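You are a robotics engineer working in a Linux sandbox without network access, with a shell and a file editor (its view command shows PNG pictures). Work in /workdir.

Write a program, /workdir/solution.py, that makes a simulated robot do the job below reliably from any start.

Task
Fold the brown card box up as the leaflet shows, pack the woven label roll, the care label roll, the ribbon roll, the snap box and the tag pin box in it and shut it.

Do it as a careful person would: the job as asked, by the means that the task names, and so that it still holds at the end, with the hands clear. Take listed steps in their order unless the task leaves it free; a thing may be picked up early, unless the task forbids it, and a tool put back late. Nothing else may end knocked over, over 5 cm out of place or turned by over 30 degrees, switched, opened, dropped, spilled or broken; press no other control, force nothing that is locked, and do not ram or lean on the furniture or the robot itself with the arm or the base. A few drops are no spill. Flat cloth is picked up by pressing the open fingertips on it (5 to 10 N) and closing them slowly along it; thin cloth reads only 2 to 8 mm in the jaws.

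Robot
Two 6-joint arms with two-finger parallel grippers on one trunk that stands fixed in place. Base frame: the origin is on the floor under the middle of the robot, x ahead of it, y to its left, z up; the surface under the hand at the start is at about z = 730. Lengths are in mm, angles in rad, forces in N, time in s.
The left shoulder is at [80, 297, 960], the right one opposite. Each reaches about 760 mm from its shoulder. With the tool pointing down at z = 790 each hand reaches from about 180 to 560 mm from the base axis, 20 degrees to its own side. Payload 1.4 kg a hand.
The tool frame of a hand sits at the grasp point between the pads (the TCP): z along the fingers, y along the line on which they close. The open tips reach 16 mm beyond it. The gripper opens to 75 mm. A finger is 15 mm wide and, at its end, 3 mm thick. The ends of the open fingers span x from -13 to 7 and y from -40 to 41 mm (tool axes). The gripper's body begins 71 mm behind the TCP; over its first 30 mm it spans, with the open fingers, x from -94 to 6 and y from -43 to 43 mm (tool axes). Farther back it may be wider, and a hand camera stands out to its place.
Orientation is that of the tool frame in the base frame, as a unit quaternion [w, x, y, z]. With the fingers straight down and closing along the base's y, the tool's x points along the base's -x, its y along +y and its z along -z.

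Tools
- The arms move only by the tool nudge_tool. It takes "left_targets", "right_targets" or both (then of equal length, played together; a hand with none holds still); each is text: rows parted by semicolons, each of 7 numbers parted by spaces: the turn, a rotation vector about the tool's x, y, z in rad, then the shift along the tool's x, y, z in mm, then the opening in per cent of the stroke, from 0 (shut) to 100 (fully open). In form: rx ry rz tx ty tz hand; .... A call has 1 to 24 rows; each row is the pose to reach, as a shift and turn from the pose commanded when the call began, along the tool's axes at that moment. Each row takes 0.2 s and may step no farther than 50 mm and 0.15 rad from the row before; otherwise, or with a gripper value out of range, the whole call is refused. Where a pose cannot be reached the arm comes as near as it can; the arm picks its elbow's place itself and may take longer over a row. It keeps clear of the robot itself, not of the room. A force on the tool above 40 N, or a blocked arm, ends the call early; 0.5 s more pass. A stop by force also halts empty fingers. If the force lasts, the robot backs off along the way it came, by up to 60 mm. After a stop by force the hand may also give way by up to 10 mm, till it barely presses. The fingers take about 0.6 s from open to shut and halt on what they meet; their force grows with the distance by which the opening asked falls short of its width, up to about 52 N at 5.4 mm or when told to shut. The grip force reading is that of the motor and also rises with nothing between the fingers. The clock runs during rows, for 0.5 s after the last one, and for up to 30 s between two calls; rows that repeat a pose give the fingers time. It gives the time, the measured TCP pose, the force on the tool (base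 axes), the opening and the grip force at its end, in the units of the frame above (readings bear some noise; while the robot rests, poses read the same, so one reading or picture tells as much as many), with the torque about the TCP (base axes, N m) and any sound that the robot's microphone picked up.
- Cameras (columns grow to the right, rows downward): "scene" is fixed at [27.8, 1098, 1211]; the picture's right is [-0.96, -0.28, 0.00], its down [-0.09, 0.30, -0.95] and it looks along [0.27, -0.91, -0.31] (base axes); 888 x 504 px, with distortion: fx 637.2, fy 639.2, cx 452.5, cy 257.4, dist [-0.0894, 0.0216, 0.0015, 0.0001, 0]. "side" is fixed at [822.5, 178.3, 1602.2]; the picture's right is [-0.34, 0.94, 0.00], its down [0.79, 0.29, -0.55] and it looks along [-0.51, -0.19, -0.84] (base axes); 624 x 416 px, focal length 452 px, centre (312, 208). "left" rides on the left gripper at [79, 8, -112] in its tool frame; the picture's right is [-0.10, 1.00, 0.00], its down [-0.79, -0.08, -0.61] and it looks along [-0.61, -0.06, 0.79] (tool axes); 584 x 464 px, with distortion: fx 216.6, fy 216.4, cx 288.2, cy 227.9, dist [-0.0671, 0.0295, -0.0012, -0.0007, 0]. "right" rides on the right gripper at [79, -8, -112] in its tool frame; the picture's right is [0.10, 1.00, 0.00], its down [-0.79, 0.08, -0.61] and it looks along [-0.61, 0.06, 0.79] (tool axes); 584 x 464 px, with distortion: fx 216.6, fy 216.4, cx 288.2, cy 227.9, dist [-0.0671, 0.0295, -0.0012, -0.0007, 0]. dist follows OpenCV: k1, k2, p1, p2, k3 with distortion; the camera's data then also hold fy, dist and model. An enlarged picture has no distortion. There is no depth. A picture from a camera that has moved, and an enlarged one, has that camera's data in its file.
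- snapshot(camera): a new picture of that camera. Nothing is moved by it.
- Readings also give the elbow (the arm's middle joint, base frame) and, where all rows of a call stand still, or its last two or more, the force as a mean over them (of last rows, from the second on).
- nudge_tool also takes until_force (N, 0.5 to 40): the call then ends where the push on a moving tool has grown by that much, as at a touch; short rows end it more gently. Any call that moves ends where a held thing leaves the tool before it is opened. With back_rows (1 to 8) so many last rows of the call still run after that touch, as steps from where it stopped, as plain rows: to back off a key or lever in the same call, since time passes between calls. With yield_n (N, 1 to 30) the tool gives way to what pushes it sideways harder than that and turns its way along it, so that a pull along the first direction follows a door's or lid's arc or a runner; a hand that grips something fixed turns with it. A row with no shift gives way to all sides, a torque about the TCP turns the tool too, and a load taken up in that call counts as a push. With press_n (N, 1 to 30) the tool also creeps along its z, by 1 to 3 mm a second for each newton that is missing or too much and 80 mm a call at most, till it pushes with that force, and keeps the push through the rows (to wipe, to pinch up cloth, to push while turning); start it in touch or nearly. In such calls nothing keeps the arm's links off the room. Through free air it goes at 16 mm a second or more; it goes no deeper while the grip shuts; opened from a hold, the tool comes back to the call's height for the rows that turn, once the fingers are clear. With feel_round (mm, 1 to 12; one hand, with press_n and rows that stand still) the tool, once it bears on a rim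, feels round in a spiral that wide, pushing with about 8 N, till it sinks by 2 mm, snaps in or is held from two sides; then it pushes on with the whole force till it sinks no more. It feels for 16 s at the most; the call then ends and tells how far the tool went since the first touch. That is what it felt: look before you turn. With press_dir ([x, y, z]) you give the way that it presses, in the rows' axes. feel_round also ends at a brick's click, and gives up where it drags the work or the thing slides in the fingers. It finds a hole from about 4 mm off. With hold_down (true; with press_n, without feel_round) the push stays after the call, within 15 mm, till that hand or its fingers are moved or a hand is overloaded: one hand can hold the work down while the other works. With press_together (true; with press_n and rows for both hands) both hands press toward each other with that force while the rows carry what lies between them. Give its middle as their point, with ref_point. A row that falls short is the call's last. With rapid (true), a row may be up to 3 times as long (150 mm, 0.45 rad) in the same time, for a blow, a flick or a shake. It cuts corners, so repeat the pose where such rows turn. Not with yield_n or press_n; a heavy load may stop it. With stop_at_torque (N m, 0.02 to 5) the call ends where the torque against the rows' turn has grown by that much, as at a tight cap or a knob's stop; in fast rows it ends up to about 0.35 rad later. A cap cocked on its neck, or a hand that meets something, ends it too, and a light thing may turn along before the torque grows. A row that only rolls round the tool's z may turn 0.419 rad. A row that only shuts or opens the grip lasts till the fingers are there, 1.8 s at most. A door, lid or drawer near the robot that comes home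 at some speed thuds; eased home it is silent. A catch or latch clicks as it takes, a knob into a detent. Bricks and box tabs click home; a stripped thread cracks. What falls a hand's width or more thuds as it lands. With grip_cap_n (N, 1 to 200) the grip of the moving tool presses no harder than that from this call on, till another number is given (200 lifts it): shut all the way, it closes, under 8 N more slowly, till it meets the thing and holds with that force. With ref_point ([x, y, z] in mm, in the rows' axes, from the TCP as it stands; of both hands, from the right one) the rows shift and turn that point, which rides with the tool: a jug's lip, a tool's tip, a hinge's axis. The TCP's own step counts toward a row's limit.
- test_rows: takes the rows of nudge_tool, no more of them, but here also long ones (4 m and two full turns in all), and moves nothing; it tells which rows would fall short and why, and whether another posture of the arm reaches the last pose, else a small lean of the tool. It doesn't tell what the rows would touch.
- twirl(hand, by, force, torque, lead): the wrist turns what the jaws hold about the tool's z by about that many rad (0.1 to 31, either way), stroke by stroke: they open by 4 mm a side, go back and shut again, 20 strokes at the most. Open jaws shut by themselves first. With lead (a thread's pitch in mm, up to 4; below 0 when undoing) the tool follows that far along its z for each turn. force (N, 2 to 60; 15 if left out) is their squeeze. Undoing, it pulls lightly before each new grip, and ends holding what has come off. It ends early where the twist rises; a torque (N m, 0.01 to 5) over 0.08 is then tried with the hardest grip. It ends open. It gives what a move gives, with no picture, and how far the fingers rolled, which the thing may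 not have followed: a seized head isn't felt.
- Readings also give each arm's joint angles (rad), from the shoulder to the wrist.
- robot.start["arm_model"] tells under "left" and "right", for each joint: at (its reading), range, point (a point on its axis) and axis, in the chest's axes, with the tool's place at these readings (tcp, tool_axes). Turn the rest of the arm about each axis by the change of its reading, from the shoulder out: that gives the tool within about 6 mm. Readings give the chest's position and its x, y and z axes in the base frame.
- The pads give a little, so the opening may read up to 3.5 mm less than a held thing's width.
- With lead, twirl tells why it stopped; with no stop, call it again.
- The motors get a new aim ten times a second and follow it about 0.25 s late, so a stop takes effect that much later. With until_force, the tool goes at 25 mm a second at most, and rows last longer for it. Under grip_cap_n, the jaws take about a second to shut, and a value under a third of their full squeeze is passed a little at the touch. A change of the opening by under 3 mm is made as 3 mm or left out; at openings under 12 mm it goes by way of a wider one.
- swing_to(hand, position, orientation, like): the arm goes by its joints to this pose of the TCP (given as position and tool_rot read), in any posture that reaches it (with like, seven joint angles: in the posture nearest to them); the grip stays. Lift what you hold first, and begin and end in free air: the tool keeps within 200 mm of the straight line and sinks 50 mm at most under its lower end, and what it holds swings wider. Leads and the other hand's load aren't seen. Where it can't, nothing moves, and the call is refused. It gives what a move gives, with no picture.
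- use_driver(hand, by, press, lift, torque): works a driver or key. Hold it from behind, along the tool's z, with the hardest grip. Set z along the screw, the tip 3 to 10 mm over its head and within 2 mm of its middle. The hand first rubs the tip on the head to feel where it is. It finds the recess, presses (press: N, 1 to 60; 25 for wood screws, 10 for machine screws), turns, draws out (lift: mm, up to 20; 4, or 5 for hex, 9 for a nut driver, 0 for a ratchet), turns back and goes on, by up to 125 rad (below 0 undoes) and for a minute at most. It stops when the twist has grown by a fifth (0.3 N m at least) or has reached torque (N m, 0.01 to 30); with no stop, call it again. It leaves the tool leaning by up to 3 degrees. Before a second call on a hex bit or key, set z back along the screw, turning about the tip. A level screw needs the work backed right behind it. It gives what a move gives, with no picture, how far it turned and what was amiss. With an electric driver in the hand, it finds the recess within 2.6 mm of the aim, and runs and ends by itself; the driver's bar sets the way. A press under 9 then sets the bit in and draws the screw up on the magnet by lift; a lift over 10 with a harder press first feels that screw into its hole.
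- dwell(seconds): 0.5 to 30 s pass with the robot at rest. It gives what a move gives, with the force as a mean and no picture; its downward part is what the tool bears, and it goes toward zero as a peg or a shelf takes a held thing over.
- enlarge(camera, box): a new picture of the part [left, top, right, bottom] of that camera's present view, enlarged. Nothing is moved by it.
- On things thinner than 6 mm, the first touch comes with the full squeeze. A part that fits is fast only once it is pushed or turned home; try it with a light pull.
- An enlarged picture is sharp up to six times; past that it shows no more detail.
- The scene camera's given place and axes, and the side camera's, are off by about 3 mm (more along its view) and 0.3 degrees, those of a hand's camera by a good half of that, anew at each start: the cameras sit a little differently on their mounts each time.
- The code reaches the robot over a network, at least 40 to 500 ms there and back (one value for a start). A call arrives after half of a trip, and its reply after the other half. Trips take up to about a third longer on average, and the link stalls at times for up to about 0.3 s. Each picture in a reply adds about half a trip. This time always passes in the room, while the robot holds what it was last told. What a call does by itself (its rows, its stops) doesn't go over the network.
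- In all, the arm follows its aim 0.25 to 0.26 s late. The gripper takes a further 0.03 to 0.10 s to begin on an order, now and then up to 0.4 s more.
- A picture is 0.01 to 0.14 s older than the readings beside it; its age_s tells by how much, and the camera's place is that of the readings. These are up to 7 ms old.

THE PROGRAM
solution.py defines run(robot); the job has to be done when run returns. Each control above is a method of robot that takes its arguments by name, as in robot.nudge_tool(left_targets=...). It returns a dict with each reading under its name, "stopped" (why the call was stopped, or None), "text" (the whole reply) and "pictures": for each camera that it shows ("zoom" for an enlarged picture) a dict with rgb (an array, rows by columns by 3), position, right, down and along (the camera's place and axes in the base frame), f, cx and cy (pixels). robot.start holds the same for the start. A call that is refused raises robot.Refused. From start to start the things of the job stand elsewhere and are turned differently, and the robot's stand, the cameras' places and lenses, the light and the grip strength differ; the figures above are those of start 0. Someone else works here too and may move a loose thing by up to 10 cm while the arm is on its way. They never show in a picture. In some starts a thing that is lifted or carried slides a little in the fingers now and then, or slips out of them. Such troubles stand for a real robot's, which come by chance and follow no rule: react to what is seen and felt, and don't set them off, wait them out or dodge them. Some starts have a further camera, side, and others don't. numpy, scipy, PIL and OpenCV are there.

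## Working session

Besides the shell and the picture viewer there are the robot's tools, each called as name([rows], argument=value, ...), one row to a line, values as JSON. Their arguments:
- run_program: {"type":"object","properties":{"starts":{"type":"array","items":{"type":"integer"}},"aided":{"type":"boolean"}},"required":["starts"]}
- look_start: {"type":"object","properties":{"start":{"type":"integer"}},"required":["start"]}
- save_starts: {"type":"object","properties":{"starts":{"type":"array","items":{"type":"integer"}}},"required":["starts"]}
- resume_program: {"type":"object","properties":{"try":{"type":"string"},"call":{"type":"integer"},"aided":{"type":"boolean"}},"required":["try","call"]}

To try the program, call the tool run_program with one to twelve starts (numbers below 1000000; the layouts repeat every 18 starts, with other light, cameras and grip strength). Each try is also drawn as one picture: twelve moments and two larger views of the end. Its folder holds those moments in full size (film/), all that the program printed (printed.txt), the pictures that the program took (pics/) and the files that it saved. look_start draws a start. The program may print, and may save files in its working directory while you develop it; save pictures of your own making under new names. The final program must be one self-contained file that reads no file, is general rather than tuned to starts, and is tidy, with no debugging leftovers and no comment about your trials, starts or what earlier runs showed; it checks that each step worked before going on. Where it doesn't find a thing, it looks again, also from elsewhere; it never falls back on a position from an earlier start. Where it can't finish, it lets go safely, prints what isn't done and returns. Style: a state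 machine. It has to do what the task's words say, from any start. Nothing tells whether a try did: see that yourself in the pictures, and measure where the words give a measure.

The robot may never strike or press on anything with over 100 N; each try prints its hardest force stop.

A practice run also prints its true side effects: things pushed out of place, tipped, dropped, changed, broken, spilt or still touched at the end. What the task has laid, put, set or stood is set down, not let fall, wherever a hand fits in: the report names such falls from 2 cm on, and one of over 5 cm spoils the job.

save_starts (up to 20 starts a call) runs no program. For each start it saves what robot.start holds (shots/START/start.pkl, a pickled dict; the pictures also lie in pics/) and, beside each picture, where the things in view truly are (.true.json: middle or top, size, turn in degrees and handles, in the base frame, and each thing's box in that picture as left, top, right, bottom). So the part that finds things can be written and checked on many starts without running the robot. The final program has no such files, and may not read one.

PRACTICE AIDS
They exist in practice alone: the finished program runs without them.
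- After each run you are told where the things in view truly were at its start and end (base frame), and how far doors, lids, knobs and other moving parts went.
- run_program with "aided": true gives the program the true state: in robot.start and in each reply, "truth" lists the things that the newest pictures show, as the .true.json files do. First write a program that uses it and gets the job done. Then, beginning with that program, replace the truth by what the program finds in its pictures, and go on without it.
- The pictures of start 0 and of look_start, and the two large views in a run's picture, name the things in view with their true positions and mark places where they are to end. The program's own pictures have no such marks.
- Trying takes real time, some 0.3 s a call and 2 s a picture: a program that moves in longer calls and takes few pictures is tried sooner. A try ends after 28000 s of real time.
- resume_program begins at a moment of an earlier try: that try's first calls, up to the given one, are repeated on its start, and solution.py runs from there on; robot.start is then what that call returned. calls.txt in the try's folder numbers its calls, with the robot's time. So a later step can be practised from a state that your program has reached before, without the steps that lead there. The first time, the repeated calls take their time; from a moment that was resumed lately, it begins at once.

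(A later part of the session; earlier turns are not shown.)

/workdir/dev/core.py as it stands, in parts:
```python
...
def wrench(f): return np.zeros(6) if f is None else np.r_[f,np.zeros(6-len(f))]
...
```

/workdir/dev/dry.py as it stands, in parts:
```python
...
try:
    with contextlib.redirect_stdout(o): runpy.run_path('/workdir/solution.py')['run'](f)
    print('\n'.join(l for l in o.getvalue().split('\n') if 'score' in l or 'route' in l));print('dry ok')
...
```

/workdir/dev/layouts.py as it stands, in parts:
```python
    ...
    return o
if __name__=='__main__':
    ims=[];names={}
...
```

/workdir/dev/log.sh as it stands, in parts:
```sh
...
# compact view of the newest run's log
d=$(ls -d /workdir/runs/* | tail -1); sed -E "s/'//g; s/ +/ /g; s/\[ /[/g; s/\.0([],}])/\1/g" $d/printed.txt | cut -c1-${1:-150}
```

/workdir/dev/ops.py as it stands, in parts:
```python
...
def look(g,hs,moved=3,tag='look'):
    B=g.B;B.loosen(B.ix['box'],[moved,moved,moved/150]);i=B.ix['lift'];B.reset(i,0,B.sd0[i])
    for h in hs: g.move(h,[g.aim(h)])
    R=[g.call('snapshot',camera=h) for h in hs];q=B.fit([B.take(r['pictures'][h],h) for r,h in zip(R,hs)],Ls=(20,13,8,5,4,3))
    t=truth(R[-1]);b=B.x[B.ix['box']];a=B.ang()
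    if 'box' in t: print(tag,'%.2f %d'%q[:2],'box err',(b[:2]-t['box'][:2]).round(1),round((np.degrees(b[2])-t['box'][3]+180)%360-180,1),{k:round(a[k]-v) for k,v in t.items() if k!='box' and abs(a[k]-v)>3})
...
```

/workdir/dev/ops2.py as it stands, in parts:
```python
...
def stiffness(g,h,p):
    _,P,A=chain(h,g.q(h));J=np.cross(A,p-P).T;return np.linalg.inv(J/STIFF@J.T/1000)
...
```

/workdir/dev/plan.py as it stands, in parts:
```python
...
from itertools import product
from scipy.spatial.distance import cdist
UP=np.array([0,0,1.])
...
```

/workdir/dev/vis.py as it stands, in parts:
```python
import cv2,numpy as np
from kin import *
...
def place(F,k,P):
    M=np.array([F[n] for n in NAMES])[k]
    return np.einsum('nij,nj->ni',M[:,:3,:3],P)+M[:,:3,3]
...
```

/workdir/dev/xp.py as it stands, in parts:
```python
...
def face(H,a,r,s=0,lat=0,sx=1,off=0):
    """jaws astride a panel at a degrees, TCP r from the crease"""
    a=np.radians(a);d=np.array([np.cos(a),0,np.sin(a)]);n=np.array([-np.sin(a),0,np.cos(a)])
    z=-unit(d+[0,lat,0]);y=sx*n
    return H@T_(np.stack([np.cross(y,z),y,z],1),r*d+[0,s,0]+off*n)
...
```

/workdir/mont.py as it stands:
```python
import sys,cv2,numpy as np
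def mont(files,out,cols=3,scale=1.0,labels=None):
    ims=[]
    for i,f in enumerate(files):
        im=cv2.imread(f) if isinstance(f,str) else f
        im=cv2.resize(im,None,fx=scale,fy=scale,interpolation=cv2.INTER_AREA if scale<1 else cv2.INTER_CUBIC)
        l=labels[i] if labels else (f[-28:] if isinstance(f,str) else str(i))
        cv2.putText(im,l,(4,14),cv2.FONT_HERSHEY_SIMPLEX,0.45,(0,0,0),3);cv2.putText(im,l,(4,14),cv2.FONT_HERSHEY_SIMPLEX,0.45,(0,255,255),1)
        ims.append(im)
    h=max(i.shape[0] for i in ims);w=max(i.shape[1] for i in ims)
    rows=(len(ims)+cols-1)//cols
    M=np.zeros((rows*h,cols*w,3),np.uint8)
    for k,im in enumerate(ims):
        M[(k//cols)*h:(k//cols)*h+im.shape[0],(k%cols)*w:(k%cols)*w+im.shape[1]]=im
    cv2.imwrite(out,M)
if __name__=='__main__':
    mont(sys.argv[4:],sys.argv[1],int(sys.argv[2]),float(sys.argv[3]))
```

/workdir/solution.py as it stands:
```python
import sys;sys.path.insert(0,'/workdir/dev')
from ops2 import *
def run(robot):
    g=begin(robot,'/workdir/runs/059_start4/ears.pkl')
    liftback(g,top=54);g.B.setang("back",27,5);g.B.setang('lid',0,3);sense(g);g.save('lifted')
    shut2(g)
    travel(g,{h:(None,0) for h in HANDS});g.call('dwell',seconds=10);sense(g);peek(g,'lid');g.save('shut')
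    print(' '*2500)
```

View /workdir/v/a.png

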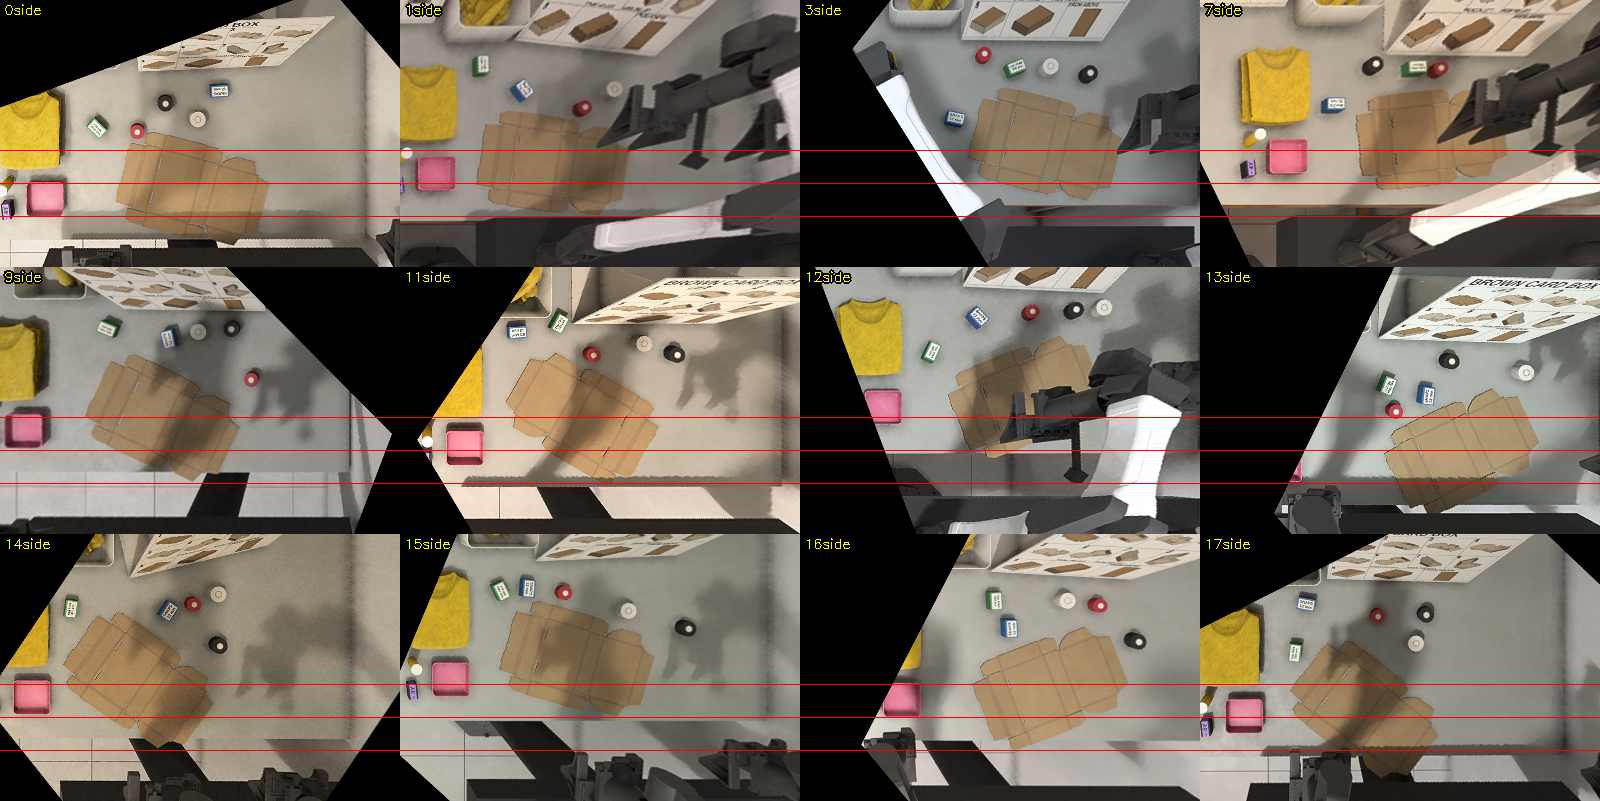

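```bash
cd /workdir; for r in 047 048 049 050; do echo "## $r"; sed -E "s/'//g; s/ +/ /g; s/\[ /[/g; s/\.0([],}])/\1/g" runs/${r}_start4/printed.txt | cut -c1-150 | grep -v '^ *$' | head -$([ $r = 048 ] && echo 7 || echo 26); done
python3 - <<'E'
import sys,pickle;sys.path.insert(0,'dev');sys.path.insert(0,'.')
from layouts import *
from mont import mont
print({tuple(pickle.load(open(f'shots/{n}/start.pkl','rb'))['chest position']) for n in range(18)})
ims=[];L=[]
for n in range(18):
    for c in('left','right'):
        im=cv2.imread(f'shots/{n}/pics/000_{c}.png');J=json.load(open(f'shots/{n}/pics/000_{c}.true.json'))
        for t in J['things']:
            if t['name'] in('woven label roll','care label roll','ribbon roll','snap box','tag pin box'):
                k=[k for k in t if 'box' in k][0];b=t[k];cx,cy=int((b[0]+b[2])/2),int((b[1]+b[3])/2)
                if 30<cx<550 and 30<cy<430: ims.append((t['name'],b[2]-b[0],cv2.resize(im[cy-28:cy+28,cx-28:cx+28],None,fx=2.3,fy=2.3,interpolation=cv2.INTER_CUBIC),f'{n}{c[0]}'))
out=[]
for nm in sorted({i[0] for i in ims}): o=sorted([i for i in ims if i[0]==nm],key=lambda i:-i[1])[:10];out+=o+[o[0]]*(10-len(o))
mont([o[2] for o in out],'v/a.png',10,1,[o[3] for o in out])
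E
```

```text
## 047
upright sideR right (0, 0, -1) score 25
look 0.97 116 box err [-0.7 1.9] -0.7 {}
tilted {box: [406, 15, 732, -179, 0], sideR: 92.1, earBR: 80.2, wingR: 0.2} [90.1 0. 8.2] [92.5 -0. 8.4] [-2.6, -3.1, 1.9] 2.4 22.1
upright sideL left (0, 0.5, -1) score 25
look 0.97 112 box err [-0.2 1.4] -0.7 {}
tilted {box: [391, 17, 732, -179, 0], sideL: 92, earBL: 75.9, wingL: 0.2} [-87.8 4.3 7. ] [-90.2 4.3 7.2] [4.5, -1.5, 0.2] 2.4 22.5
upright => {box: [406, 8, 732, -179, 0], sideL: 88, earFL: 81, earBL: 76, earFR: 82, earBR: 80}
SAVED upright call 193
front left (0, 0, 1) score 25 25 gap 33 [35. 45. 2.] [0. 0. -1.]
look 0.80 119 box err [0.9 0.5] 0.4 {sideR: -6}
touch {box: [406, 8, 731, -179, 0], earBR: 80.1, sideR: 87.9} [2.8 -97.7 7.9] [2.4 -158.1 0.5] [-3.1, 5.3, 3.8] 60.9 1.9
lifted {inner: 12, top: 13.2, front: 14.4} [1.5 -85. 49.9] [1.7 -145.5 42.4] [1.1, 5.8, -1.8] 60.9 2.7
first => {box: [406, 8, 732, -179, 0], earBR: 80, sideR: 88, earFL: 81, earFR: 82, earBL: 76}
front left (0, 0, 1) score 25 25 gap 32 [0. 45. 2.] [0.2 0.4 -0.9]
look 0.98 129 box err [-0.2 -1.7] -0.1 {}
touch {inner: 0.8, top: 0.7, front: 0.1} [1.9 -99.1 7.7] [1.8 -159.6 0.7] [-2.5, 5.7, 2.9] 60.9 2.3
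pushed {inner: 9.6, top: 10.8, front: 49.9, earFR: 83.4, earFL: 83.1, sideR: 85.5} [1.4 -52.4 84.9] [1.3 -112.8 77.6] [-4.4, 7.4, 4.4] 60.9 1.7
0.0 e[0. 11. -4.] F[0.3 -3.2 -0.8] {inner: 6.4, top: 7.5, front: 84.3, earFR: 88.7, earFL: 88.7, sideR: 84.2} [0.8 -7.7 92.7] [0.5 -67.7 84.1] [-5.3, 
0.1 e[0. 11. -3.] F[0.6 -1.8 -1.7] {front: 84.7} [0.4 -7.6 92.5] [0.2 -67.6 83.9] [-4.2, 3.4, 1.4] 60.6 0.5
1.0 e[-1. 0. 0.] F[0.5 -1.7 -1.7] {inner: 5.3, top: 6.2, front: 87.5, earFL: 89.2, earFR: 89.2} [-0.9 -5. 88. ] [-0.9 -65.2 80.8] [-5, 4.3, 0.7] 60.6 
held {} [-0.8 -4.7 87.8] [-0.9 -64.9 80.7] [-4.1, 4.3, 1.5] 60.6 0.6
second => {box: [406, 8, 731, -179, 0], earBL: 76, earBR: 80, sideL: 84, sideR: 84, front: 48, earFL: 82}
SAVED front call 223
front left (0, 0, 1) score 25 23 gap 36 [0. 38. 2.] [0.2 0.4 -0.9]
look 0.93 120 box err [0.7 0.2] 0.0 {}
up {inner: 11.9, top: 14.5, front: 92.3, earFL: 105.8, earFR: 106.4, sideR: 82.2} [-3.1 -47. 84.8] [-3.7 -94.2 71.9] [-3.4, 5.7, 2.3] 48.9 0.0
## 048
front left (0, 0, 1) score 25 24 gap 30 [0. 38. 2.] [0.2 0.4 -0.9]
look 0.88 115 box err [0.8 0.5] 0.0 {}
up {inner: 11.7, top: 14.3, front: 92.3, earFL: 106.2, earFR: 106.9, sideR: 82.2} [-2.9 -47.9 83.5] [-3.5 -95. 70.4] [-3.8, 5.9, 2.3] 48.9 0.0
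over {top: 98, inner: 18.1, front: 90.6, earFL: 90, earFR: 90.1, sideR: 90.3} [-2.9 -27.4 42.1] [-3.1 -76.9 43.5] [-1.7, -0.1, 5.5] 49.5 0.6
down {top: 98.7, inner: 32.4} [-2.5 -36.2 25.5] [-2.2 -78. 29.3] [-4.1, 2.5, 6.7] 42.0 0.6
SAVED down call 233
in40 {top: 98.2} [-3.5 -32.1 23.3] [-3.4 -68.9 26.6] [-3.1, 2.1, 4.8] 36.9 0.1
## 049
in32 {inner: 35.6} [-3.6 -35.9 24.1] [-3.4 -67.9 26.8] [-3.8, 3.4, 7.1] 32.1 0.4
 ! 236 [stopped in row 3 (left hand): the held thing left the tool; the commanded pose is now the measured one]
in26 {inner: 50.7} [-4.8 -44.8 20.8] [-4.8 -70.8 23.2] [1.3, -1, 7.8] 26.1 2.6
 ! 239 [stopped in row 3 (left hand): the held thing left the tool; the commanded pose is now the measured one]
in22 {inner: 66.4, front: 88.6, top: 93.3, earFL: 89.5, earFR: 89.5} [-4.5 -47.9 17. ] [-4.4 -70. 18.6] [0.1, -0.6, 5.3] 22.2 1.3
in18 {inner: 75.3, front: 90.4, top: 85.6} [-5.3 -49.4 16.8] [-5.1 -69.8 18.1] [-0.4, 0.1, 8.4] 20.4 15.4
in15 {inner: 79.5, top: 82.6, earFL: 90.8, earFR: 90.8} [-5.5 -50.3 17. ] [-5.4 -69.8 18.3] [1.2, -0.5, 8] 19.5 21.3
in12 {inner: 89.1, top: 76.7} [-5.7 -51.9 17.2] [-5.5 -69.3 18.3] [-0.1, 0.4, 7.6] 17.4 22.8
in9 {inner: 100.5, top: 70.5} [-5.7 -54.7 17.4] [-5.6 -69.4 18.4] [0.7, 0.4, 6.2] 14.7 25.7
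in6 {box: [407, 8, 731, -179, 0], inner: 110.2, top: 69.9, earFL: 90, earFR: 90} [-5.6 -59.8 17.6] [-5.6 -69.1 18.2] [4.5, -1.7, 8.5] 9.3 19.8
SAVED in call 251
F12 {inner: 109.5, top: 70.6} [-4.3 -58.3 16.2] [-4.3 -67.6 16.8] [-5.7, 4, 15.7] 9.3 20.8
F17 {inner: 107.5, top: 72.7} [-4.5 -58.3 15.6] [-4.5 -67.5 16.3] [-4.3, 3.8, 20.7] 9.3 20.9
F22 {inner: 104.1, top: 76.2} [-4.3 -58.1 14.5] [-4.3 -67.7 15.2] [-1.3, 2.2, 23] 9.6 20.9
 ! 258 [stopped in row 2 (left hand): the force on the tool passed its limit at 40 N (the readings are from after the stop); the commanded pose is now
 left [0.3, 1.3, 1.3] [-0.02, 0.02, -0.02] q [0.54, 0.99, 1.28, 0.91, 1.65, 0.54] cmd [[0.54, 1.03, 1.35, 0.82, 1.63, 0.54], [0.53, 0.99, 1.36, 0.83, 
Traceback (most recent call last):
 File "solution.py", line 13, in run
 g.move(h,[push(c,-22,z,0,0,38)]*4+[push(c,-22,95,0,0,38)],speed=80);g.move(k,unhold(g,k));sense(g)
 ~~~~~~^^^^^^^^^^^^^^^^^^^^^^^^^^^^^^^^^^^^^^^^^^^^^^^^^^^^^^^^^^^^^
 File "/workdir/dev/core.py", line 175, in move
 def move(s,h,way,speed=150,turn=.6,hold=0,**kw): return s.play({h:s.line(h,way,speed,turn)},hold,**kw)
## 050
F15 {sideL: 90} [-4.1 -58.2 16.2] [-4.1 -67.5 16.8] [-2.9, 3.3, 14] 9.3 19.6
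cap15 {inner: 108.6, top: 71.5} [-3.7 -58.1 16.1] [-3.7 -67.4 16.8] [-3.5, 2.7, 14.1] 9.3 16.0
 ! 256 [heard: click, click]
cap11 {inner: 101.1, top: 79.4} [-4.1 -58.3 15.2] [-4.1 -67.9 15.9] [-2.3, 2.3, 14.5] 9.6 11.7
cap8 {} [-4.1 -58.3 15.2] [-4.1 -67.9 15.9] [-3.3, 3, 13.9] 9.6 11.4
open {inner: 99.8, front: 89.5, earFR: 89.6} [-3.9 -47.4 69.5] [-3.9 -77.1 69.5] [-0.5, -0.1, -2.3] 29.7 0.2
above {} [2.1 -64.5 49.3] [2.1 -64.5 49.3] [-0.7, 1.3, 3.2] 0.0 17.2
press5 {} [2. -64.2 48.6] [2. -64.2 48.6] [1.9, 0.8, 9.9] 0.0 17.4
press10 {top: 81.1, inner: 97.9} [2.2 -64.3 47.9] [2.2 -64.3 47.9] [1, 0.5, 13.4] 0.0 17.2
press15 {top: 84, inner: 95.1} [2.1 -63.9 47. ] [2.1 -63.9 47. ] [-0.7, 1.2, 16.9] 0.0 17.7
press20 {top: 86, inner: 93, front: 90.5, earFR: 90} [2.1 -63.4 46.2] [2.1 -63.4 46.2] [0, 1, 21.3] 0.0 17.7
 => {box: [407, 8, 732, -179, 0], top: 86, inner: 93, front: 89, earFR: 90, sideR: 90, sideL: 90, earBL: 76, earBR: 80}
1 front {box: [407, 8, 732, -179, 0], earFR: 89.6, top: 86.3, earBR: 80} (l, [115.1, -335.3, 218.7], [2.1, -0.2, 0.7]) (r, [99.2, 353.8, 211.6], [2.2,
SAVED rolled call 278
{(-0.1, -0.1, 959.9), (0.1, -0.0, 959.8), (-0.2, -0.0, 960.0), (0.1, -0.1, 959.9), (-0.0, 0.1, 959.8), (0.2, -0.0, 959.8), (-0.0, -0.1, 960.0), (-0.2, 0.2, 959.9), (0.2, 0.1, 960.0), (0.0, -0.1, 959.9), (-0.1, -0.0, 959.9), (-0.0, -0.2, 960.0), (-0.1, 0.1, 960.0), (0.0, 0.0, 960.1), (-0.1, -0.2, 960.0)}Traceback (most recent call last):
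  File "<stdin>", line 11, in <module>
IndexError: list index out of range
```

View /workdir/v/a.png

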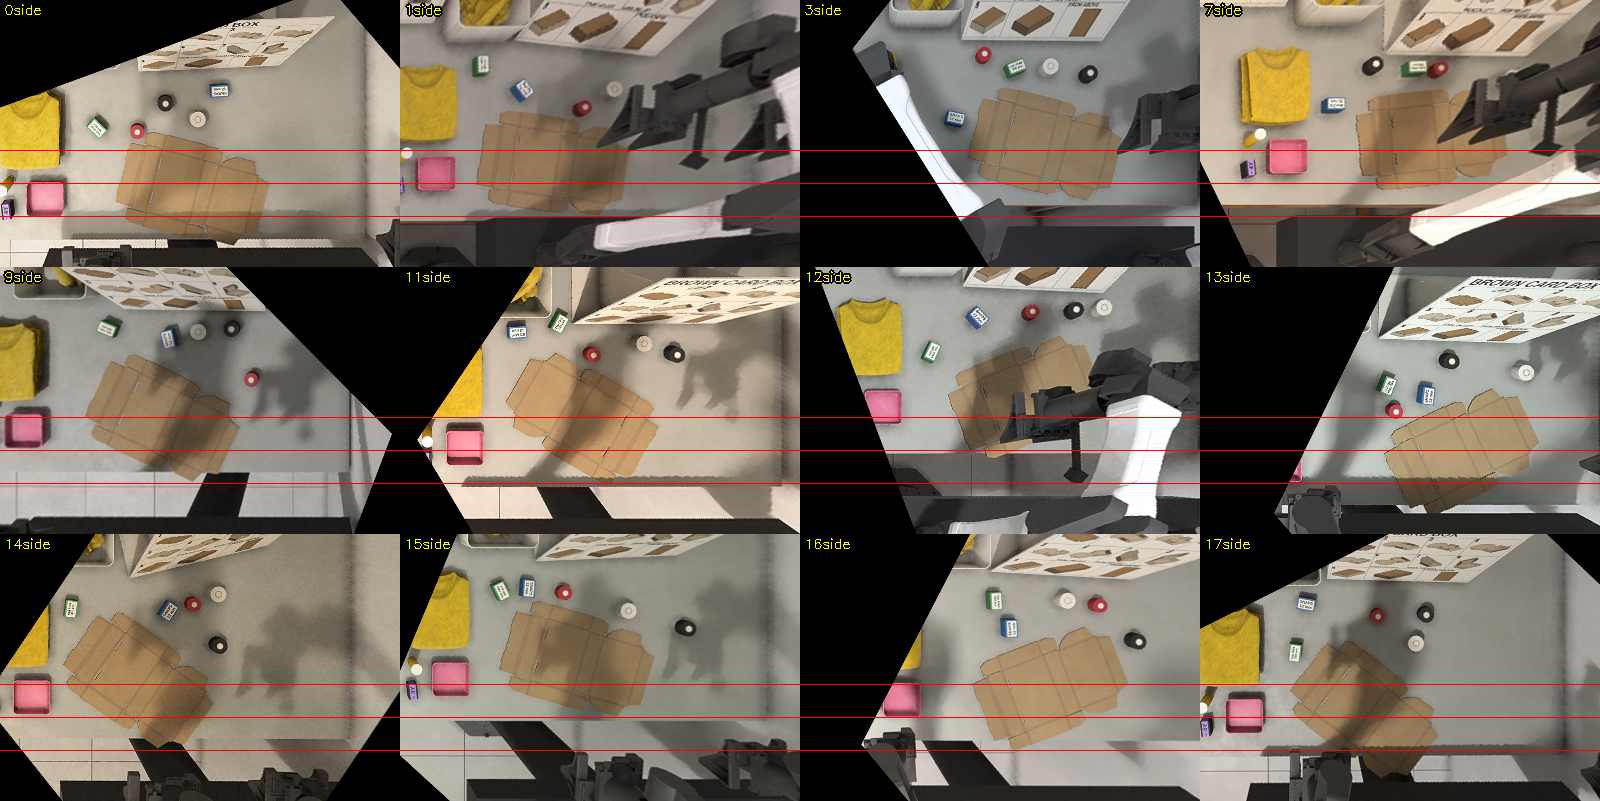

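```bash
cd /workdir; python3 - <<'E'
import sys,pickle;sys.path.insert(0,'dev');sys.path.insert(0,'.')
from layouts import *
from mont import mont
ims=[];L=[]
for n in range(18):
    for c in('left','right'):
        im=cv2.imread(f'shots/{n}/pics/000_{c}.png');J=json.load(open(f'shots/{n}/pics/000_{c}.true.json'))
        for t in J['things']:
            if t['name'] in('woven label roll','care label roll','ribbon roll','snap box','tag pin box'):
                k=[k for k in t if isinstance(t[k],list) and len(t[k])==4]
                if not k: continue
                b=t[k[0]];cx,cy=int((b[0]+b[2])/2),int((b[1]+b[3])/2)
                if 30<cx<550 and 30<cy<430: ims.append((t['name'],b[2]-b[0],cv2.resize(im[cy-28:cy+28,cx-28:cx+28],None,fx=2.3,fy=2.3,interpolation=cv2.INTER_CUBIC),f'{n}{c[0]}'))
print(t)
out=[]
for nm in sorted({i[0] for i in ims}): o=sorted([i for i in ims if i[0]==nm],key=lambda i:-i[1])[:10];out+=o+[o[0]]*(10-len(o))
mont([o[2] for o in out],'v/a.png',10,1,[o[3] for o in out])
E
```

```text
{'name': 'brown card box left front ear', 'centre': [505.0, 144.0, 731.0], 'handles': [[512.0, 167.0, 731.0]], 'moves': 'turns', 'axis': [0.79, -0.61, 0.0], 'pivot': [488.0, 121.0, 731.0], 'now': -0.0, 'shut_open': [90.0, 0.0], 'box': [513, 258, 541, 278]}
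```

View /workdir/v/a.png

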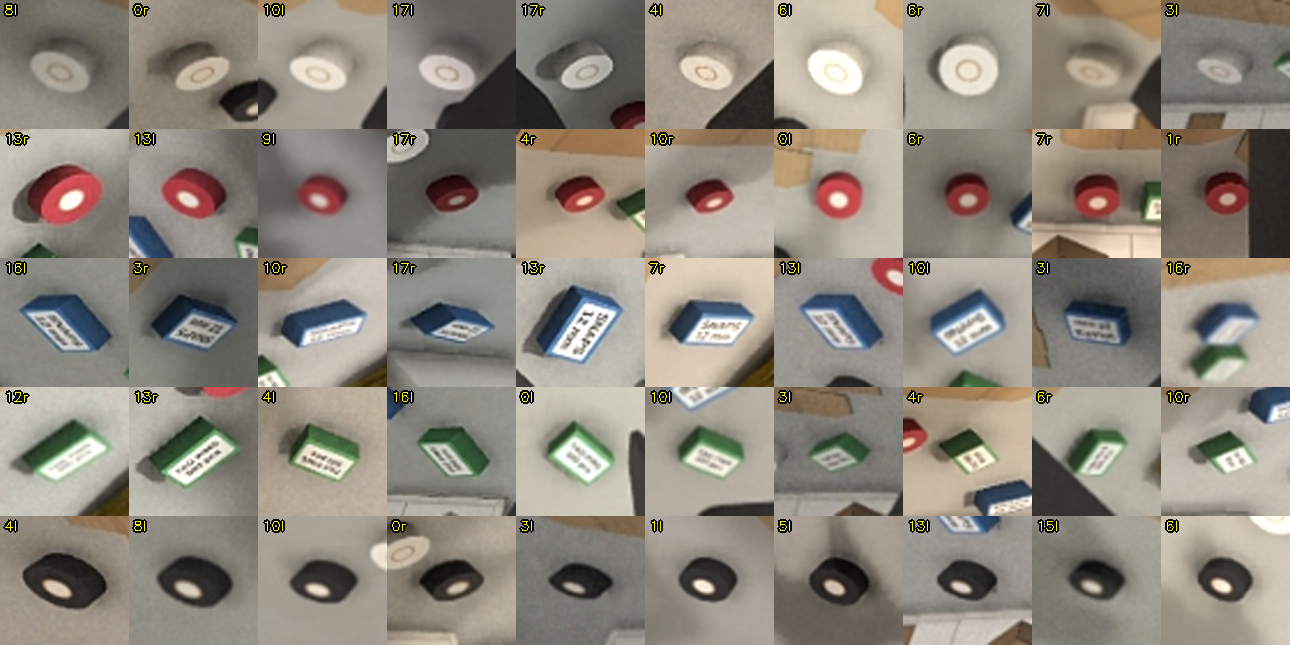

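```bash
mkdir -p /workdir/src && cd /workdir && cat > src/1_base.py <<'E'
"""Fold the brown card box, pack the three rolls and the two small boxes in it, and shut it.

Lengths are in mm, forces in N, arm angles in rad and crease angles in degrees (0 is flat).
The arms are soft, so a push is made by commanding the joints past the pose by load over stiffness.
Folded card springs back to about 0.6 of its fold, so a crease that has to stand is overfolded.
"""
import re
from collections import Counter, namedtuple
from itertools import product
import cv2
import numpy as np
from scipy.spatial.distance import cdist
from scipy.spatial.transform import Rotation
HANDS=('left','right')
OTHER={'left':'right','right':'left'}
MIRROR={'left':-1.0,'right':1.0}
TABLE=730.0
UP=np.array([0,0,1.0])
OPEN=75.0
class Trouble(Exception):
    """A step could not go on as planned."""
class Moved(Trouble):
    """A thing is no longer where the step was planned for it."""
"§ Geometry"
def unit(v):
    v=np.asarray(v,float);return v/np.linalg.norm(v)
def wrap(angle): return (angle+np.pi)%(2*np.pi)-np.pi
def cos_sin(degrees): return np.cos(np.radians(degrees)),np.sin(np.radians(degrees))
def rot_x(a):
    c,s=np.cos(a),np.sin(a);return np.array([[1,0,0],[0,c,-s],[0,s,c]])
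def rot_y(a):
    c,s=np.cos(a),np.sin(a);return np.array([[c,0,s],[0,1,0],[-s,0,c]])
def rot_z(a):
    c,s=np.cos(a),np.sin(a);return np.array([[c,-s,0],[s,c,0],[0,0,1]])
def from_rotvec(v): return Rotation.from_rotvec(v).as_matrix()
def to_rotvec(R): return Rotation.from_matrix(R).as_rotvec()
def frame(R=np.eye(3),p=(0,0,0)):
    T=np.eye(4);T[:3,:3]=R;T[:3,3]=p;return T
def twist_frame(x): return frame(from_rotvec(x[:3]),x[3:6])
def axes_frame(y,z,p): return frame(np.stack([np.cross(y,z),y,z],1),p)
def inverse(T): return frame(T[:3,:3].T,-T[:3,:3].T@T[:3,3])
def apply(T,points): return np.asarray(points)@T[:3,:3].T+T[:3,3]
def between(A,B,t):
    turn=from_rotvec(t*to_rotvec(A[:3,:3].T@B[:3,:3]))
    return frame(A[:3,:3]@turn,A[:3,3]+t*(B[:3,3]-A[:3,3]))
def apart(A,B):
    """Distance and angle between two poses."""
    cosine=(np.trace(A[:3,:3].T@B[:3,:3])-1)/2
    return np.linalg.norm(A[:3,3]-B[:3,3]),np.arccos(np.clip(cosine,-1,1))
def raised(T,height): return frame(p=height*UP)@T
def backed(T,distance): return T@frame(p=[0,0,-distance])
def tip_of(T): return T[:3,3]+16*T[:3,2]
def tool(tip,z,x):
    """The pose with the fingertips at tip, pointing along z, with the tool's x nearest to x."""
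    z=unit(z);return axes_frame(unit(np.cross(z,x)),z,np.asarray(tip,float)-16*z)
def leaning(hand,tip,out=0,side=0,roll=0):
    """A pose at tip that leans outward and sideways (as tangents) and is rolled off the arm's plane."""
    radial=unit([tip[0]-60,tip[1]+MIRROR[hand]*300,0]);across=np.cross(UP,radial)
    return tool(tip,out*radial+side*across-UP,-np.cos(roll)*radial-np.sin(roll)*across)
"§ Arm model"
JOINT_LOW=np.array([-2.583,-1.536,0.035,-1.536,0.035,-2.059])
JOINT_HIGH=np.array([3.019,2.059,3.054,1.536,3.107,2.059])
STIFFNESS=np.array([80,80,80,10,10,10.0])
FRICTION=np.array([7.3,6.5,6.5,14,13.5,13])/1000
LOAD_FRICTION=np.array([2.3,2.3,2.4,10,12,10])/1000
BIAS=np.array([0,-2,-4.5,0,1,1])/1000
SAG=np.array([0,8,0,25,25,10])/1000
UPPER_ARM,FOREARM,WRIST=264.0,252.24,74.0
FLANGE=np.array([44,0,166.3])
def arm_chain(hand,q):
    """The tool's pose, and a point and the direction of each joint axis."""
    m=MIRROR[hand];base=np.array([60,-m*300,960.0]);swing=rot_z(m*q[0])
    shoulder=base+swing@[20,0,0]
    elbow=shoulder+swing@rot_y(q[1])@[0,0,UPPER_ARM]
    cuff=elbow+swing@rot_y(q[1]+q[2]-0.24)@[0,0,FOREARM]
    pitched=swing@rot_y(q[1]+q[2]+q[3]);wrist=cuff+pitched@[0,0,WRIST]
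    R=pitched@rot_x(m*(q[4]-np.pi/2))@rot_z(m*q[5])
    axes=[m*UP,swing[:,1],swing[:,1],swing[:,1],m*pitched[:,0],m*R[:,2]]
    return frame(R,wrist+R@FLANGE),np.array([base,shoulder,elbow,cuff,wrist,wrist]),np.array(axes)
def forward(hand,q): return arm_chain(hand,q)[0]
def solve_arm(hand,T):
    """Joint angles for a tool pose, or None if it is out of reach."""
    m=MIRROR[hand];wrist=T[:3,3]-T[:3,:3]@FLANGE-[60,-m*300,960.0]
    yaw=np.arctan2(wrist[1],wrist[0]);R=rot_z(-yaw)@T[:3,:3]
    pitch=(np.arctan2(R[0,2],R[2,2])+np.pi/4)%(2*np.pi)-np.pi/4
    tilt=-np.arcsin(np.clip(R[1,2],-1,1));rest=rot_x(-tilt)@rot_y(-pitch)@R
    out=np.hypot(wrist[0],wrist[1])-20-WRIST*np.sin(pitch);up=wrist[2]-WRIST*np.cos(pitch)
    cosine=(out**2+up**2-UPPER_ARM**2-FOREARM**2)/(2*UPPER_ARM*FOREARM)
    if abs(cosine)>1: return None
    elbow=np.arccos(cosine)
    lift=np.arctan2(out,up)-np.arctan2(FOREARM*np.sin(elbow),UPPER_ARM+FOREARM*cosine)
    roll=np.arctan2(rest[1,0],rest[0,0])
    return np.array([m*yaw,lift,elbow+0.24,pitch-lift-elbow-0.24,np.pi/2+m*tilt,m*roll])
def joint_margin(q): return -9 if q is None else min((q-JOINT_LOW).min(),(JOINT_HIGH-q).min())
def point_jacobian(hand,q,point):
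    _,points,axes=arm_chain(hand,q);return np.cross(axes,point-points).T
def compliance(hand,q,point):
    """How far a point of the hand gives way, in mm per newton."""
    J=point_jacobian(hand,q,point);return J/STIFFNESS@J.T/1000
def load_torques(hand,q,wrench):
    T,points,axes=arm_chain(hand,q)
    return np.cross(axes,T[:3,3]-points)@wrench[:3]/1000+axes@wrench[3:]
def weight_torques(hand,q):
    T,points,axes=arm_chain(hand,q);torques=np.zeros(6)
    centres=[*((points[1:4]+points[2:5])/2),apply(T,[-30,0,-105])]
    for centre,mass,n in zip(centres,(1.3,1.0,0.45,0.9),(2,3,4,6)):
        torques[:n]+=(np.cross(centre-points[:n],-9.81*mass*UP)*axes[:n]).sum(1)/1000
    return torques
def read_pose(reply,hand):
    return frame(Rotation.from_quat(np.roll(reply[hand+'_tool_rot'],-1)).as_matrix(),reply[hand+'_position'])
"§ The box and its contents"
"# The box's frame lies in the middle of its floor: x towards the right side, y towards the lid."
Panel=namedtuple('Panel','parent pivot axis outline')
def mirrored(outline): return [(-x,y) for x,y in outline[::-1]]
def symmetric(half): return half+mirrored(half)
SIDE=[(96.5,-63.5),(141.7,-63.5),(141.7,63.5),(96.5,63.5)]
FRONT_EAR=[(99.5,-63.3),(99.5,-122),(129.5,-122),(139.7,-102),(139.7,-63.3)]
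BACK_EAR=[(139.7,63.3),(139.7,95),(129.5,115.5),(99.5,115.5),(99.5,63.3)]
WING=[(92.5,117.7),(99,118.5),(107,124),(115,133),(122,144),(129,158),(129,213.5),(92.5,227.7)]
INNER_HALF=[(35,-162),(37.5,-165),(69,-165),(71,-162),(91,-162),(93.5,-118.2)]
PANELS={
 'floor':Panel(None,None,None,symmetric([(96.5,-66.5),(96.5,66.5)])),
 'right side':Panel('floor',(96.5,0),(0,-1),SIDE),'left side':Panel('floor',(-96.5,0),(0,1),mirrored(SIDE)),
 'right front ear':Panel('right side',(0,-63.3),(-1,0),FRONT_EAR),'left front ear':Panel('left side',(0,-63.3),(-1,0),mirrored(FRONT_EAR)),
 'right back ear':Panel('right side',(0,63.3),(1,0),BACK_EAR),'left back ear':Panel('left side',(0,63.3),(1,0),mirrored(BACK_EAR)),
 'front':Panel('floor',(0,-66.5),(-1,0),symmetric([(98,-111.5),(98,-72),(96.5,-66.5)])),
 'top':Panel('front',(0,-111.5),(-1,0),symmetric([(93.5,-118.2),(93.5,-111.5)])),
 'inner':Panel('top',(0,-118.2),(-1,0),symmetric(INNER_HALF)),
 'back':Panel('floor',(0,66.5),(1,0),symmetric([(96.5,66.5),(96.5,111.6)])),
 'lid':Panel('back',(0,111.6),(1,0),symmetric([(92.5,111.6),(92.5,234.6)])),
 'right wing':Panel('lid',(92.5,0),(0,-1),WING),'left wing':Panel('lid',(-92.5,0),(0,1),mirrored(WING)),
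 'flap':Panel('lid',(0,234.6),(1,0),symmetric([(87,234.6),(75.5,271.3)])),
}
NAMES=list(PANELS)
CREASES=NAMES[1:]
SIDES=('right side','left side')
EARS=('right front ear','left front ear','right back ear','left back ear')
WINGS=('right wing','left wing')
FRONT_WALL=('front','top','inner')
COVER=('back','lid','flap')+WINGS
HALF_CARD=1.5
"# A roll's size is its diameter twice; slot is the item's place in the box's frame."
Item=namedtuple('Item','size height is_round colour slot')
ITEMS={'woven label roll':Item((46,46),18,True,'black',(-56,24)),'care label roll':Item((46,46),20,True,'white',(56,24)),'ribbon roll':Item((42,42),17,True,'red',(0,26)),
 'snap box':Item((52,36),20,False,'blue',(38,-27)),'tag pin box':Item((52,36),20,False,'green',(-38,-27))}
def carried_by(name):
    """Indices of a panel and of all panels that hang on it."""
    children=[n for n in CREASES if PANELS[n].parent==name]
    return [NAMES.index(name)]+[i for child in children for i in carried_by(child)]
CARRIED={name:carried_by(name) for name in NAMES}
def outline_of(name,z=0.0):
    return np.array([(x,y,z) for x,y in PANELS[name].outline])
def panel_frames(angles):
    """For each panel, the map from the flat blank to the folded box."""
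    frames={'floor':np.eye(4)}
    for name in CREASES:
        parent,pivot,axis,_=PANELS[name];pivot=np.array([*pivot,0.0]);angle=np.radians(angles.get(name,0))
        R=rot_x(axis[0]*angle) if axis[0] else rot_y(axis[1]*angle)
        frames[name]=frames[parent]@frame(R,pivot-R@pivot)
    return frames
def fold_points(frames,panels,points):
    T=np.array([frames[name] for name in NAMES])[panels]
    return np.einsum('nij,nj->ni',T[:,:3,:3],points)+T[:,:3,3]
def box_frame(pose): return frame(rot_z(pose[2]),[pose[0],pose[1],TABLE+HALF_CARD])
def sample_rims(step=5.0):
    """Points round every panel: the panel's index, the point, the rim's direction and its normal."""
    rows=[]
    for index,name in enumerate(NAMES):
        corners=outline_of(name);following=np.roll(corners,-1,0);sense=np.sign(np.cross(corners,following)[:,2].sum())
        for a,b in zip(corners,following):
            length=np.linalg.norm(b-a);along=(b-a)/length;n=int(round(length/step))
            rows+=[[index,*(a+(i+0.5)/n*(b-a)),*along,*(sense*np.cross(along,UP))] for i in range(n)]
    rows=np.array(rows);return rows[:,0].astype(int),rows[:,1:4],rows[:,4:7],rows[:,7:10]
def sample_faces(step=12.0):
    """Points all over every panel: the panel's index and the point."""
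    rows=[]
    for index,name in enumerate(NAMES):
        corners=np.float32(PANELS[name].outline)
        ticks=[np.linspace(a,b,int((b-a)/step)+2) for a,b in zip(corners.min(0),corners.max(0))]
        rows+=[[index,*p,0] for p in product(*ticks) if cv2.pointPolygonTest(corners,p,True)>-1]
    rows=np.array(rows,float);return rows[:,0].astype(int),rows[:,1:]
RIM_PANEL,RIM_POINT,RIM_ALONG,RIM_NORMAL=sample_rims()
FACE_PANEL,FACE_POINT=sample_faces()
def item_outline(name,grow=0.0):
    """The item's outline about its middle, at the height of its underside."""
    item=ITEMS[name];half=np.array(item.size)/2+grow
    if item.is_round: corners=np.c_[cos_sin(np.arange(0,360,15))]
    else: corners=np.array([(1,1),(-1,1),(-1,-1),(1,-1)])
    return np.c_[corners*half,np.zeros(len(corners))]
def item_distance(name,place,points):
    """Signed distance of points from an item whose underside is centred on the frame place."""
    item=ITEMS[name];local=apply(inverse(place),points)
    if item.is_round: side=np.hypot(local[...,0],local[...,1])-item.size[0]/2
    else:
        over=np.abs(local[...,:2])-np.array(item.size)/2
        side=np.linalg.norm(np.maximum(over,0),axis=-1)+np.minimum(over.max(-1),0)
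    return np.maximum(side,local[...,2]-item.height)
E
cat > src/2_pictures.py <<'E'
"§ Pictures"
def sample(image,pixels,outside=0):
    pixels=np.asarray(pixels,np.float32);grid=pixels.reshape(len(pixels),-1,2)
    values=cv2.remap(image,grid[...,0].copy(),grid[...,1].copy(),cv2.INTER_LINEAR,borderValue=outside)
    return values.reshape(pixels.shape[:-1])
def ramp(values,low,high): return np.clip((values-low)/(high-low),0,1)
def camera_frame(shot):
    u,_,v=np.linalg.svd(np.stack([shot['right'],shot['down'],shot['along']],1))
    return frame(u@v,shot['position'])
class Picture:
    """One picture with its lens, its reported camera pose and maps of its colours."""
    def __init__(self,camera,shot):
        self.camera=camera;self.reported=camera_frame(shot);self.joints=None
        self.focal=np.array([shot['f'],shot.get('fy',shot['f'])]);self.centre=np.array([shot['cx'],shot['cy']])
        self.distortion=shot.get('dist',[0]*5)
        rgb=cv2.GaussianBlur(np.float32(shot['rgb']),(0,0),0.7)+2
        value=rgb.mean(2);self.shape=value.shape;self.light=np.log(value)
        red=np.log(rgb[...,0]/rgb[...,1]);yellow=np.log(rgb[...,1]/rgb[...,2])
        grey=self.grey_point(red,yellow,value);self.red=red-grey[0];self.yellow=yellow-grey[1]
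        brown=(self.red*0.165+self.yellow*0.255)/0.0923;off_brown=(self.red*0.255-self.yellow*0.165)/0.304
        self.card=np.float32(ramp(brown,0,1)*np.exp(-(off_brown/0.11)**4)*ramp(brown,2.4,1.9))
        is_card=self.card>0.8;usual=np.median(value[is_card] if is_card.sum()>200 else value)
        dark=np.uint8((value<0.62*usual)&(self.card<0.5))
        dark=cv2.morphologyEx(dark,cv2.MORPH_OPEN,np.ones((5,5),np.uint8))
        self.free=np.float32(1-cv2.dilate(dark,np.ones((7,7),np.uint8)))
    @staticmethod
    def grey_point(red,yellow,value):
        """The colour cast: the commonest nearly grey colour."""
        lit=(value>70)&(value<245)
        counts,reds,yellows=np.histogram2d(red[lit][::3],yellow[lit][::3],bins=50,range=[[-0.25,0.25]]*2)
        i,j=np.unravel_index(cv2.GaussianBlur(counts,(0,0),1.5).argmax(),counts.shape)
        return float(reds[i]+0.005),float(yellows[j]+0.005)
    def project(self,points):
        depth=np.maximum(points[...,2],1e-3);x=points[...,0]/depth;y=points[...,1]/depth
        k1,k2,p1,p2,k3=self.distortion;r2=np.minimum(x*x+y*y,9);gain=1+r2*(k1+r2*(k2+r2*k3))
        u=x*gain+2*p1*x*y+p2*(r2+2*x*x);v=y*gain+p1*(r2+2*y*y)+2*p2*x*y
        return np.stack([u,v],-1)*self.focal+self.centre
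    def sees(self,points,pixels):
        ahead=(points[...,2]>20)&(np.hypot(points[...,0],points[...,1])<2.3*points[...,2])
        return ahead&(pixels>3).all(-1)&(pixels<np.array(self.shape[::-1])-4).all(-1)
    def plan_view(self,camera,corner,shape,step,z):
        """Where a level grid falls in the picture (rows along y, columns along x), and what is in view."""
        x,y=np.meshgrid(corner[0]+step*np.arange(shape[1]),corner[1]+step*np.arange(shape[0]))
        points=apply(inverse(camera),np.stack([x,y,np.full(x.shape,z)],-1));pixels=self.project(points)
        seen=self.sees(points,pixels);pixels[~seen]=-9
        return pixels,seen
    def fill(self,mask,corners,value=1):
        """Paint a polygon that is given in the camera's frame."""
        kept=[]
        for a,b in zip(corners,np.roll(corners,-1,0)):
            if a[2]>=15: kept.append(a)
            if (a[2]>=15)!=(b[2]>=15): kept.append(a+(b-a)*(15-a[2])/(b[2]-a[2]))
        if len(kept)<3: return
        edge=np.linspace(kept,np.roll(kept,-1,0),10,endpoint=False,axis=1).reshape(-1,3)
        pixels=np.clip(self.project(edge),-4000,4000)
        cv2.fillPoly(mask,[np.int32((pixels*8).round())],value,shift=3)
    def box_mask(self,view,frames,panels=NAMES):
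        mask=np.zeros(self.shape,np.uint8)
        for name,z in product(panels,(-HALF_CARD,HALF_CARD)): self.fill(mask,apply(view@frames[name],outline_of(name,z)))
        return np.float32(mask)
    def rims(self,view,frames):
        """The rims of all panels as seen: point on the blank, pixel, outward normal, weight, in view."""
        def seen_at(points): return apply(view,fold_points(frames,RIM_PANEL,points))
        middle=seen_at(RIM_POINT);pixels=self.project(middle)
        along=self.project(seen_at(RIM_POINT+RIM_ALONG))-pixels;scale=np.linalg.norm(along,axis=1)+1e-9
        normals=np.c_[along[:,1],-along[:,0]]/scale[:,None]
        def outward(offset): return np.where(((self.project(seen_at(RIM_POINT+offset))-pixels)*normals).sum(1)<0,-1,1)
        normals*=outward(RIM_NORMAL)[:,None]
        points=RIM_POINT+np.outer(outward(HALF_CARD*UP),HALF_CARD*UP);pixels=self.project(seen_at(points))
        return points,pixels,normals,np.clip(scale*1.25,0.2,1),self.sees(middle,pixels)
    def silhouette(self,view,angles):
        """Those rim points that stand out against the background."""
        frames=panel_frames(angles);points,pixels,normals,weights,seen=self.rims(view,frames)
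        beyond=pixels[:,None]+normals[:,None]*np.array([[2.5],[4],[6]])
        seen&=sample(self.box_mask(view,frames),beyond).max(1)<0.3
        return RIM_PANEL[seen],points[seen],pixels[seen],normals[seen],weights[seen]
    def card_edges(self,pixels,normals,reach):
        """Search along the normals for the end of the card: offsets, which were found, which are unhidden."""
        n=8;offsets=np.arange(-reach-n/2,reach+n/2+0.01,0.5);lines=pixels[:,None]+normals[:,None]*offsets[:,None]
        half=np.linspace(0.4,1,n);kernel=np.float32([[*half,0,*-half[::-1]]])/np.float32(half.sum())
        free=cv2.erode(sample(self.free,lines),np.ones((1,2*n+1),np.uint8))[:,n:-n]>0.9
        drop=cv2.filter2D(sample(self.card,lines),-1,kernel)[:,n:-n]*free;offsets=offsets[n:-n]
        best=(drop*(1-0.3*(offsets/reach)**2)).argmax(1);inner=np.clip(best,1,len(offsets)-2);rows=np.arange(len(best))
        before,peak,after=(drop[rows,inner+i] for i in(-1,0,1))
        shift=np.clip(0.5*(before-after)/np.minimum(before-2*peak+after,-1e-6),-1,1)
        return offsets[inner]+0.5*shift,(peak>0.4)&(best==inner),free[:,len(offsets)//2]
"§ The estimate of the box and of the robot's own errors"
class Belief:
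    """A Gaussian estimate of the arms' errors, the cameras' errors, the box's pose and its creases."""
    def __init__(self,start):
        blocks={'stand':[0.004,0.015,0.004,2,2,3],'scene':[0.005]*3+[3]*3,'box':[100,100,1],'lift':[0.002,0.002,0.3],'creases':[0.3]*len(CREASES)}
        for hand in HANDS:
            blocks['offset '+hand]=[0.012,0.015,0.015,0.03,0.035,0.025]
            blocks['mount '+hand]=[0.003]*3+[1.5]*3
            blocks['slack '+hand]=[0.002]*3+[0.005]*3
        ends=np.cumsum([len(block) for block in blocks.values()])
        self.index=dict(zip(blocks,np.split(np.arange(ends[-1]),ends[:-1])))
        self.index.update(zip(CREASES,self.index['creases'][:,None]))
        self.prior=np.concatenate(list(blocks.values()));self.mean=np.zeros(ends[-1]);self.cov=np.diag(self.prior**2)
        self.mount={hand:inverse(read_pose(start,hand))@camera_frame(start['pictures'][hand]) for hand in HANDS}
    def expect(self,block,value,spread):
        i=self.index[block];self.mean[i]=value;self.cov[i,:]=0;self.cov[:,i]=0;self.cov[i,i]=np.square(spread)
    def loosen(self,block,spread):
        i=self.index[block];self.cov[i,i]+=np.square(spread)
    def part(self,block,x=None): return (self.mean if x is None else x)[self.index[block]]
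    def angle(self,name): return self.part(name)[0]
    def angles(self,x=None): return dict(zip(CREASES,self.part('creases',x)))
    def box(self,x=None): return box_frame(self.part('box',x))
    def crease(self,name,changes=()):
        """A crease's frame: x outward along the parent panel, y along the crease, z off the parent's face."""
        parent,pivot,axis,_=PANELS[name];axis=np.array([*axis,0.0]);outward=np.cross(UP,axis)
        corners=outline_of(name);ends=corners[np.abs((corners-[*pivot,0])@outward)<0.1]
        return self.box()@panel_frames({**self.angles(),**dict(changes)})[parent]@axes_frame(-axis,UP,ends.mean(0))
    def standing(self,changes=(),skip=()):
        """Points on those parts of the box that rise above the table."""
        points=fold_points(panel_frames({**self.angles(),**dict(changes)}),FACE_PANEL,FACE_POINT)
        kept=(points[:,2]>6)&~np.isin(FACE_PANEL,[NAMES.index(name) for name in skip])
        return apply(self.box(),points[kept])
    def stand(self,x=None):
        chest=frame(p=[60,0,960]);return chest@twist_frame(self.part('stand',x))@inverse(chest)
    def joint_error(self,hand,q,x=None):
        T,points,axes=arm_chain(hand,q);centre=(points[4]+T[:3,3])/2
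        return self.part('offset '+hand,x)+SAG*(np.cross(centre-points,-UP)*axes).sum(1)/300
    def true_pose(self,hand,q,x=None,slack=0):
        return self.stand(x)@forward(hand,q+self.joint_error(hand,q,x)+slack)
    def motor_angles(self,hand,T):
        q=solve_arm(hand,inverse(self.stand())@T)
        return None if q is None else q-self.joint_error(hand,q)
    def picture(self,camera,shot):
        picture=Picture(camera,shot)
        if camera in HANDS:
            picture.joints=solve_arm(camera,picture.reported@inverse(self.mount[camera]))
            self.expect('slack '+camera,0,self.part('slack '+camera,self.prior))
        return picture
    def camera(self,picture,x=None):
        name=picture.camera
        if picture.joints is None: return picture.reported@twist_frame(self.part('scene',x))
        hand=self.true_pose(name,picture.joints,x,self.part('slack '+name,x))
        return hand@self.mount[name]@twist_frame(self.part('mount '+name,x))
    def view(self,picture,x=None):
        """The box's frame as the picture's camera sees it."""
        roll,pitch,lift=self.part('lift',x)
        return inverse(self.camera(picture,x))@self.box(x)@twist_frame([roll,pitch,0,0,0,lift])
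    def linearise(self,picture,x,panels,points,normals):
        """The pixels of some rim points, and how they move along their normals with the state."""
        view=self.view(picture,x);frames=panel_frames(self.angles(x))
        folded=fold_points(frames,panels,points);seen=apply(view,folded);pixels=picture.project(seen)
        slope=np.stack([((picture.project(seen+0.05*e)-pixels)*normals).sum(1)/0.05 for e in np.eye(3)],1)
        twist_slope=np.c_[np.cross(seen,slope),slope];J=np.zeros((len(panels),len(x)));name=picture.camera
        blocks=['scene'] if picture.joints is None else ['stand','offset '+name,'mount '+name,'slack '+name]
        for i in np.concatenate([self.index[block] for block in blocks+['box','lift']]):
            nudged=x.copy();nudged[i]+=1e-5;D=self.view(picture,nudged)@inverse(view)
            J[:,i]=twist_slope@np.r_[D[2,1],D[0,2],D[1,0],D[:3,3]]/1e-5
        for crease in CREASES:
            moved=np.isin(panels,CARRIED[crease]);T=frames[crease];panel=PANELS[crease]
            swing=np.cross(T[:3,:3]@[*panel.axis,0],folded[moved]-apply(T,[*panel.pivot,0]))
            J[moved,self.index[crease][0]]=np.radians((swing*(slope[moved]@view[:3,:3])).sum(1))
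        return pixels,J
    def fit(self,pictures,reaches=(20,13,8,5,4,3),least=0.55):
        """Fit the box's outline. The result is kept if that share of it matches; the share is returned."""
        x=self.mean.copy();prior=np.linalg.inv(self.cov)
        for reach in reaches:
            matches=[];unhidden=0
            for picture in pictures:
                panels,points,pixels,normals,weights=picture.silhouette(self.view(picture,x),self.angles(x))
                if len(panels)<6: continue
                offsets,found,free=picture.card_edges(pixels,normals,reach);unhidden+=free.sum()
                targets=pixels+normals*offsets[:,None]
                if found.sum()>3: matches.append((picture,*(a[found] for a in(panels,points,normals,targets,weights))))
            for width in(max(0.8,reach/2.5),max(0.8,reach/4.5)):
                information=prior.copy();gradient=prior@(x-self.mean);matched=0
                for picture,panels,points,normals,targets,weights in matches:
                    pixels,J=self.linearise(picture,x,panels,points,normals);miss=((pixels-targets)*normals).sum(1)
                    trust=weights/(1+(miss/width)**2)**2/(4*width**2)
                    information+=J.T@(J*trust[:,None]);gradient+=J.T@(trust*miss);matched+=(np.abs(miss)<1.5).sum()
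                x=x-np.linalg.solve(information,gradient)
        share=matched/max(unhidden,50)
        if share>=least:
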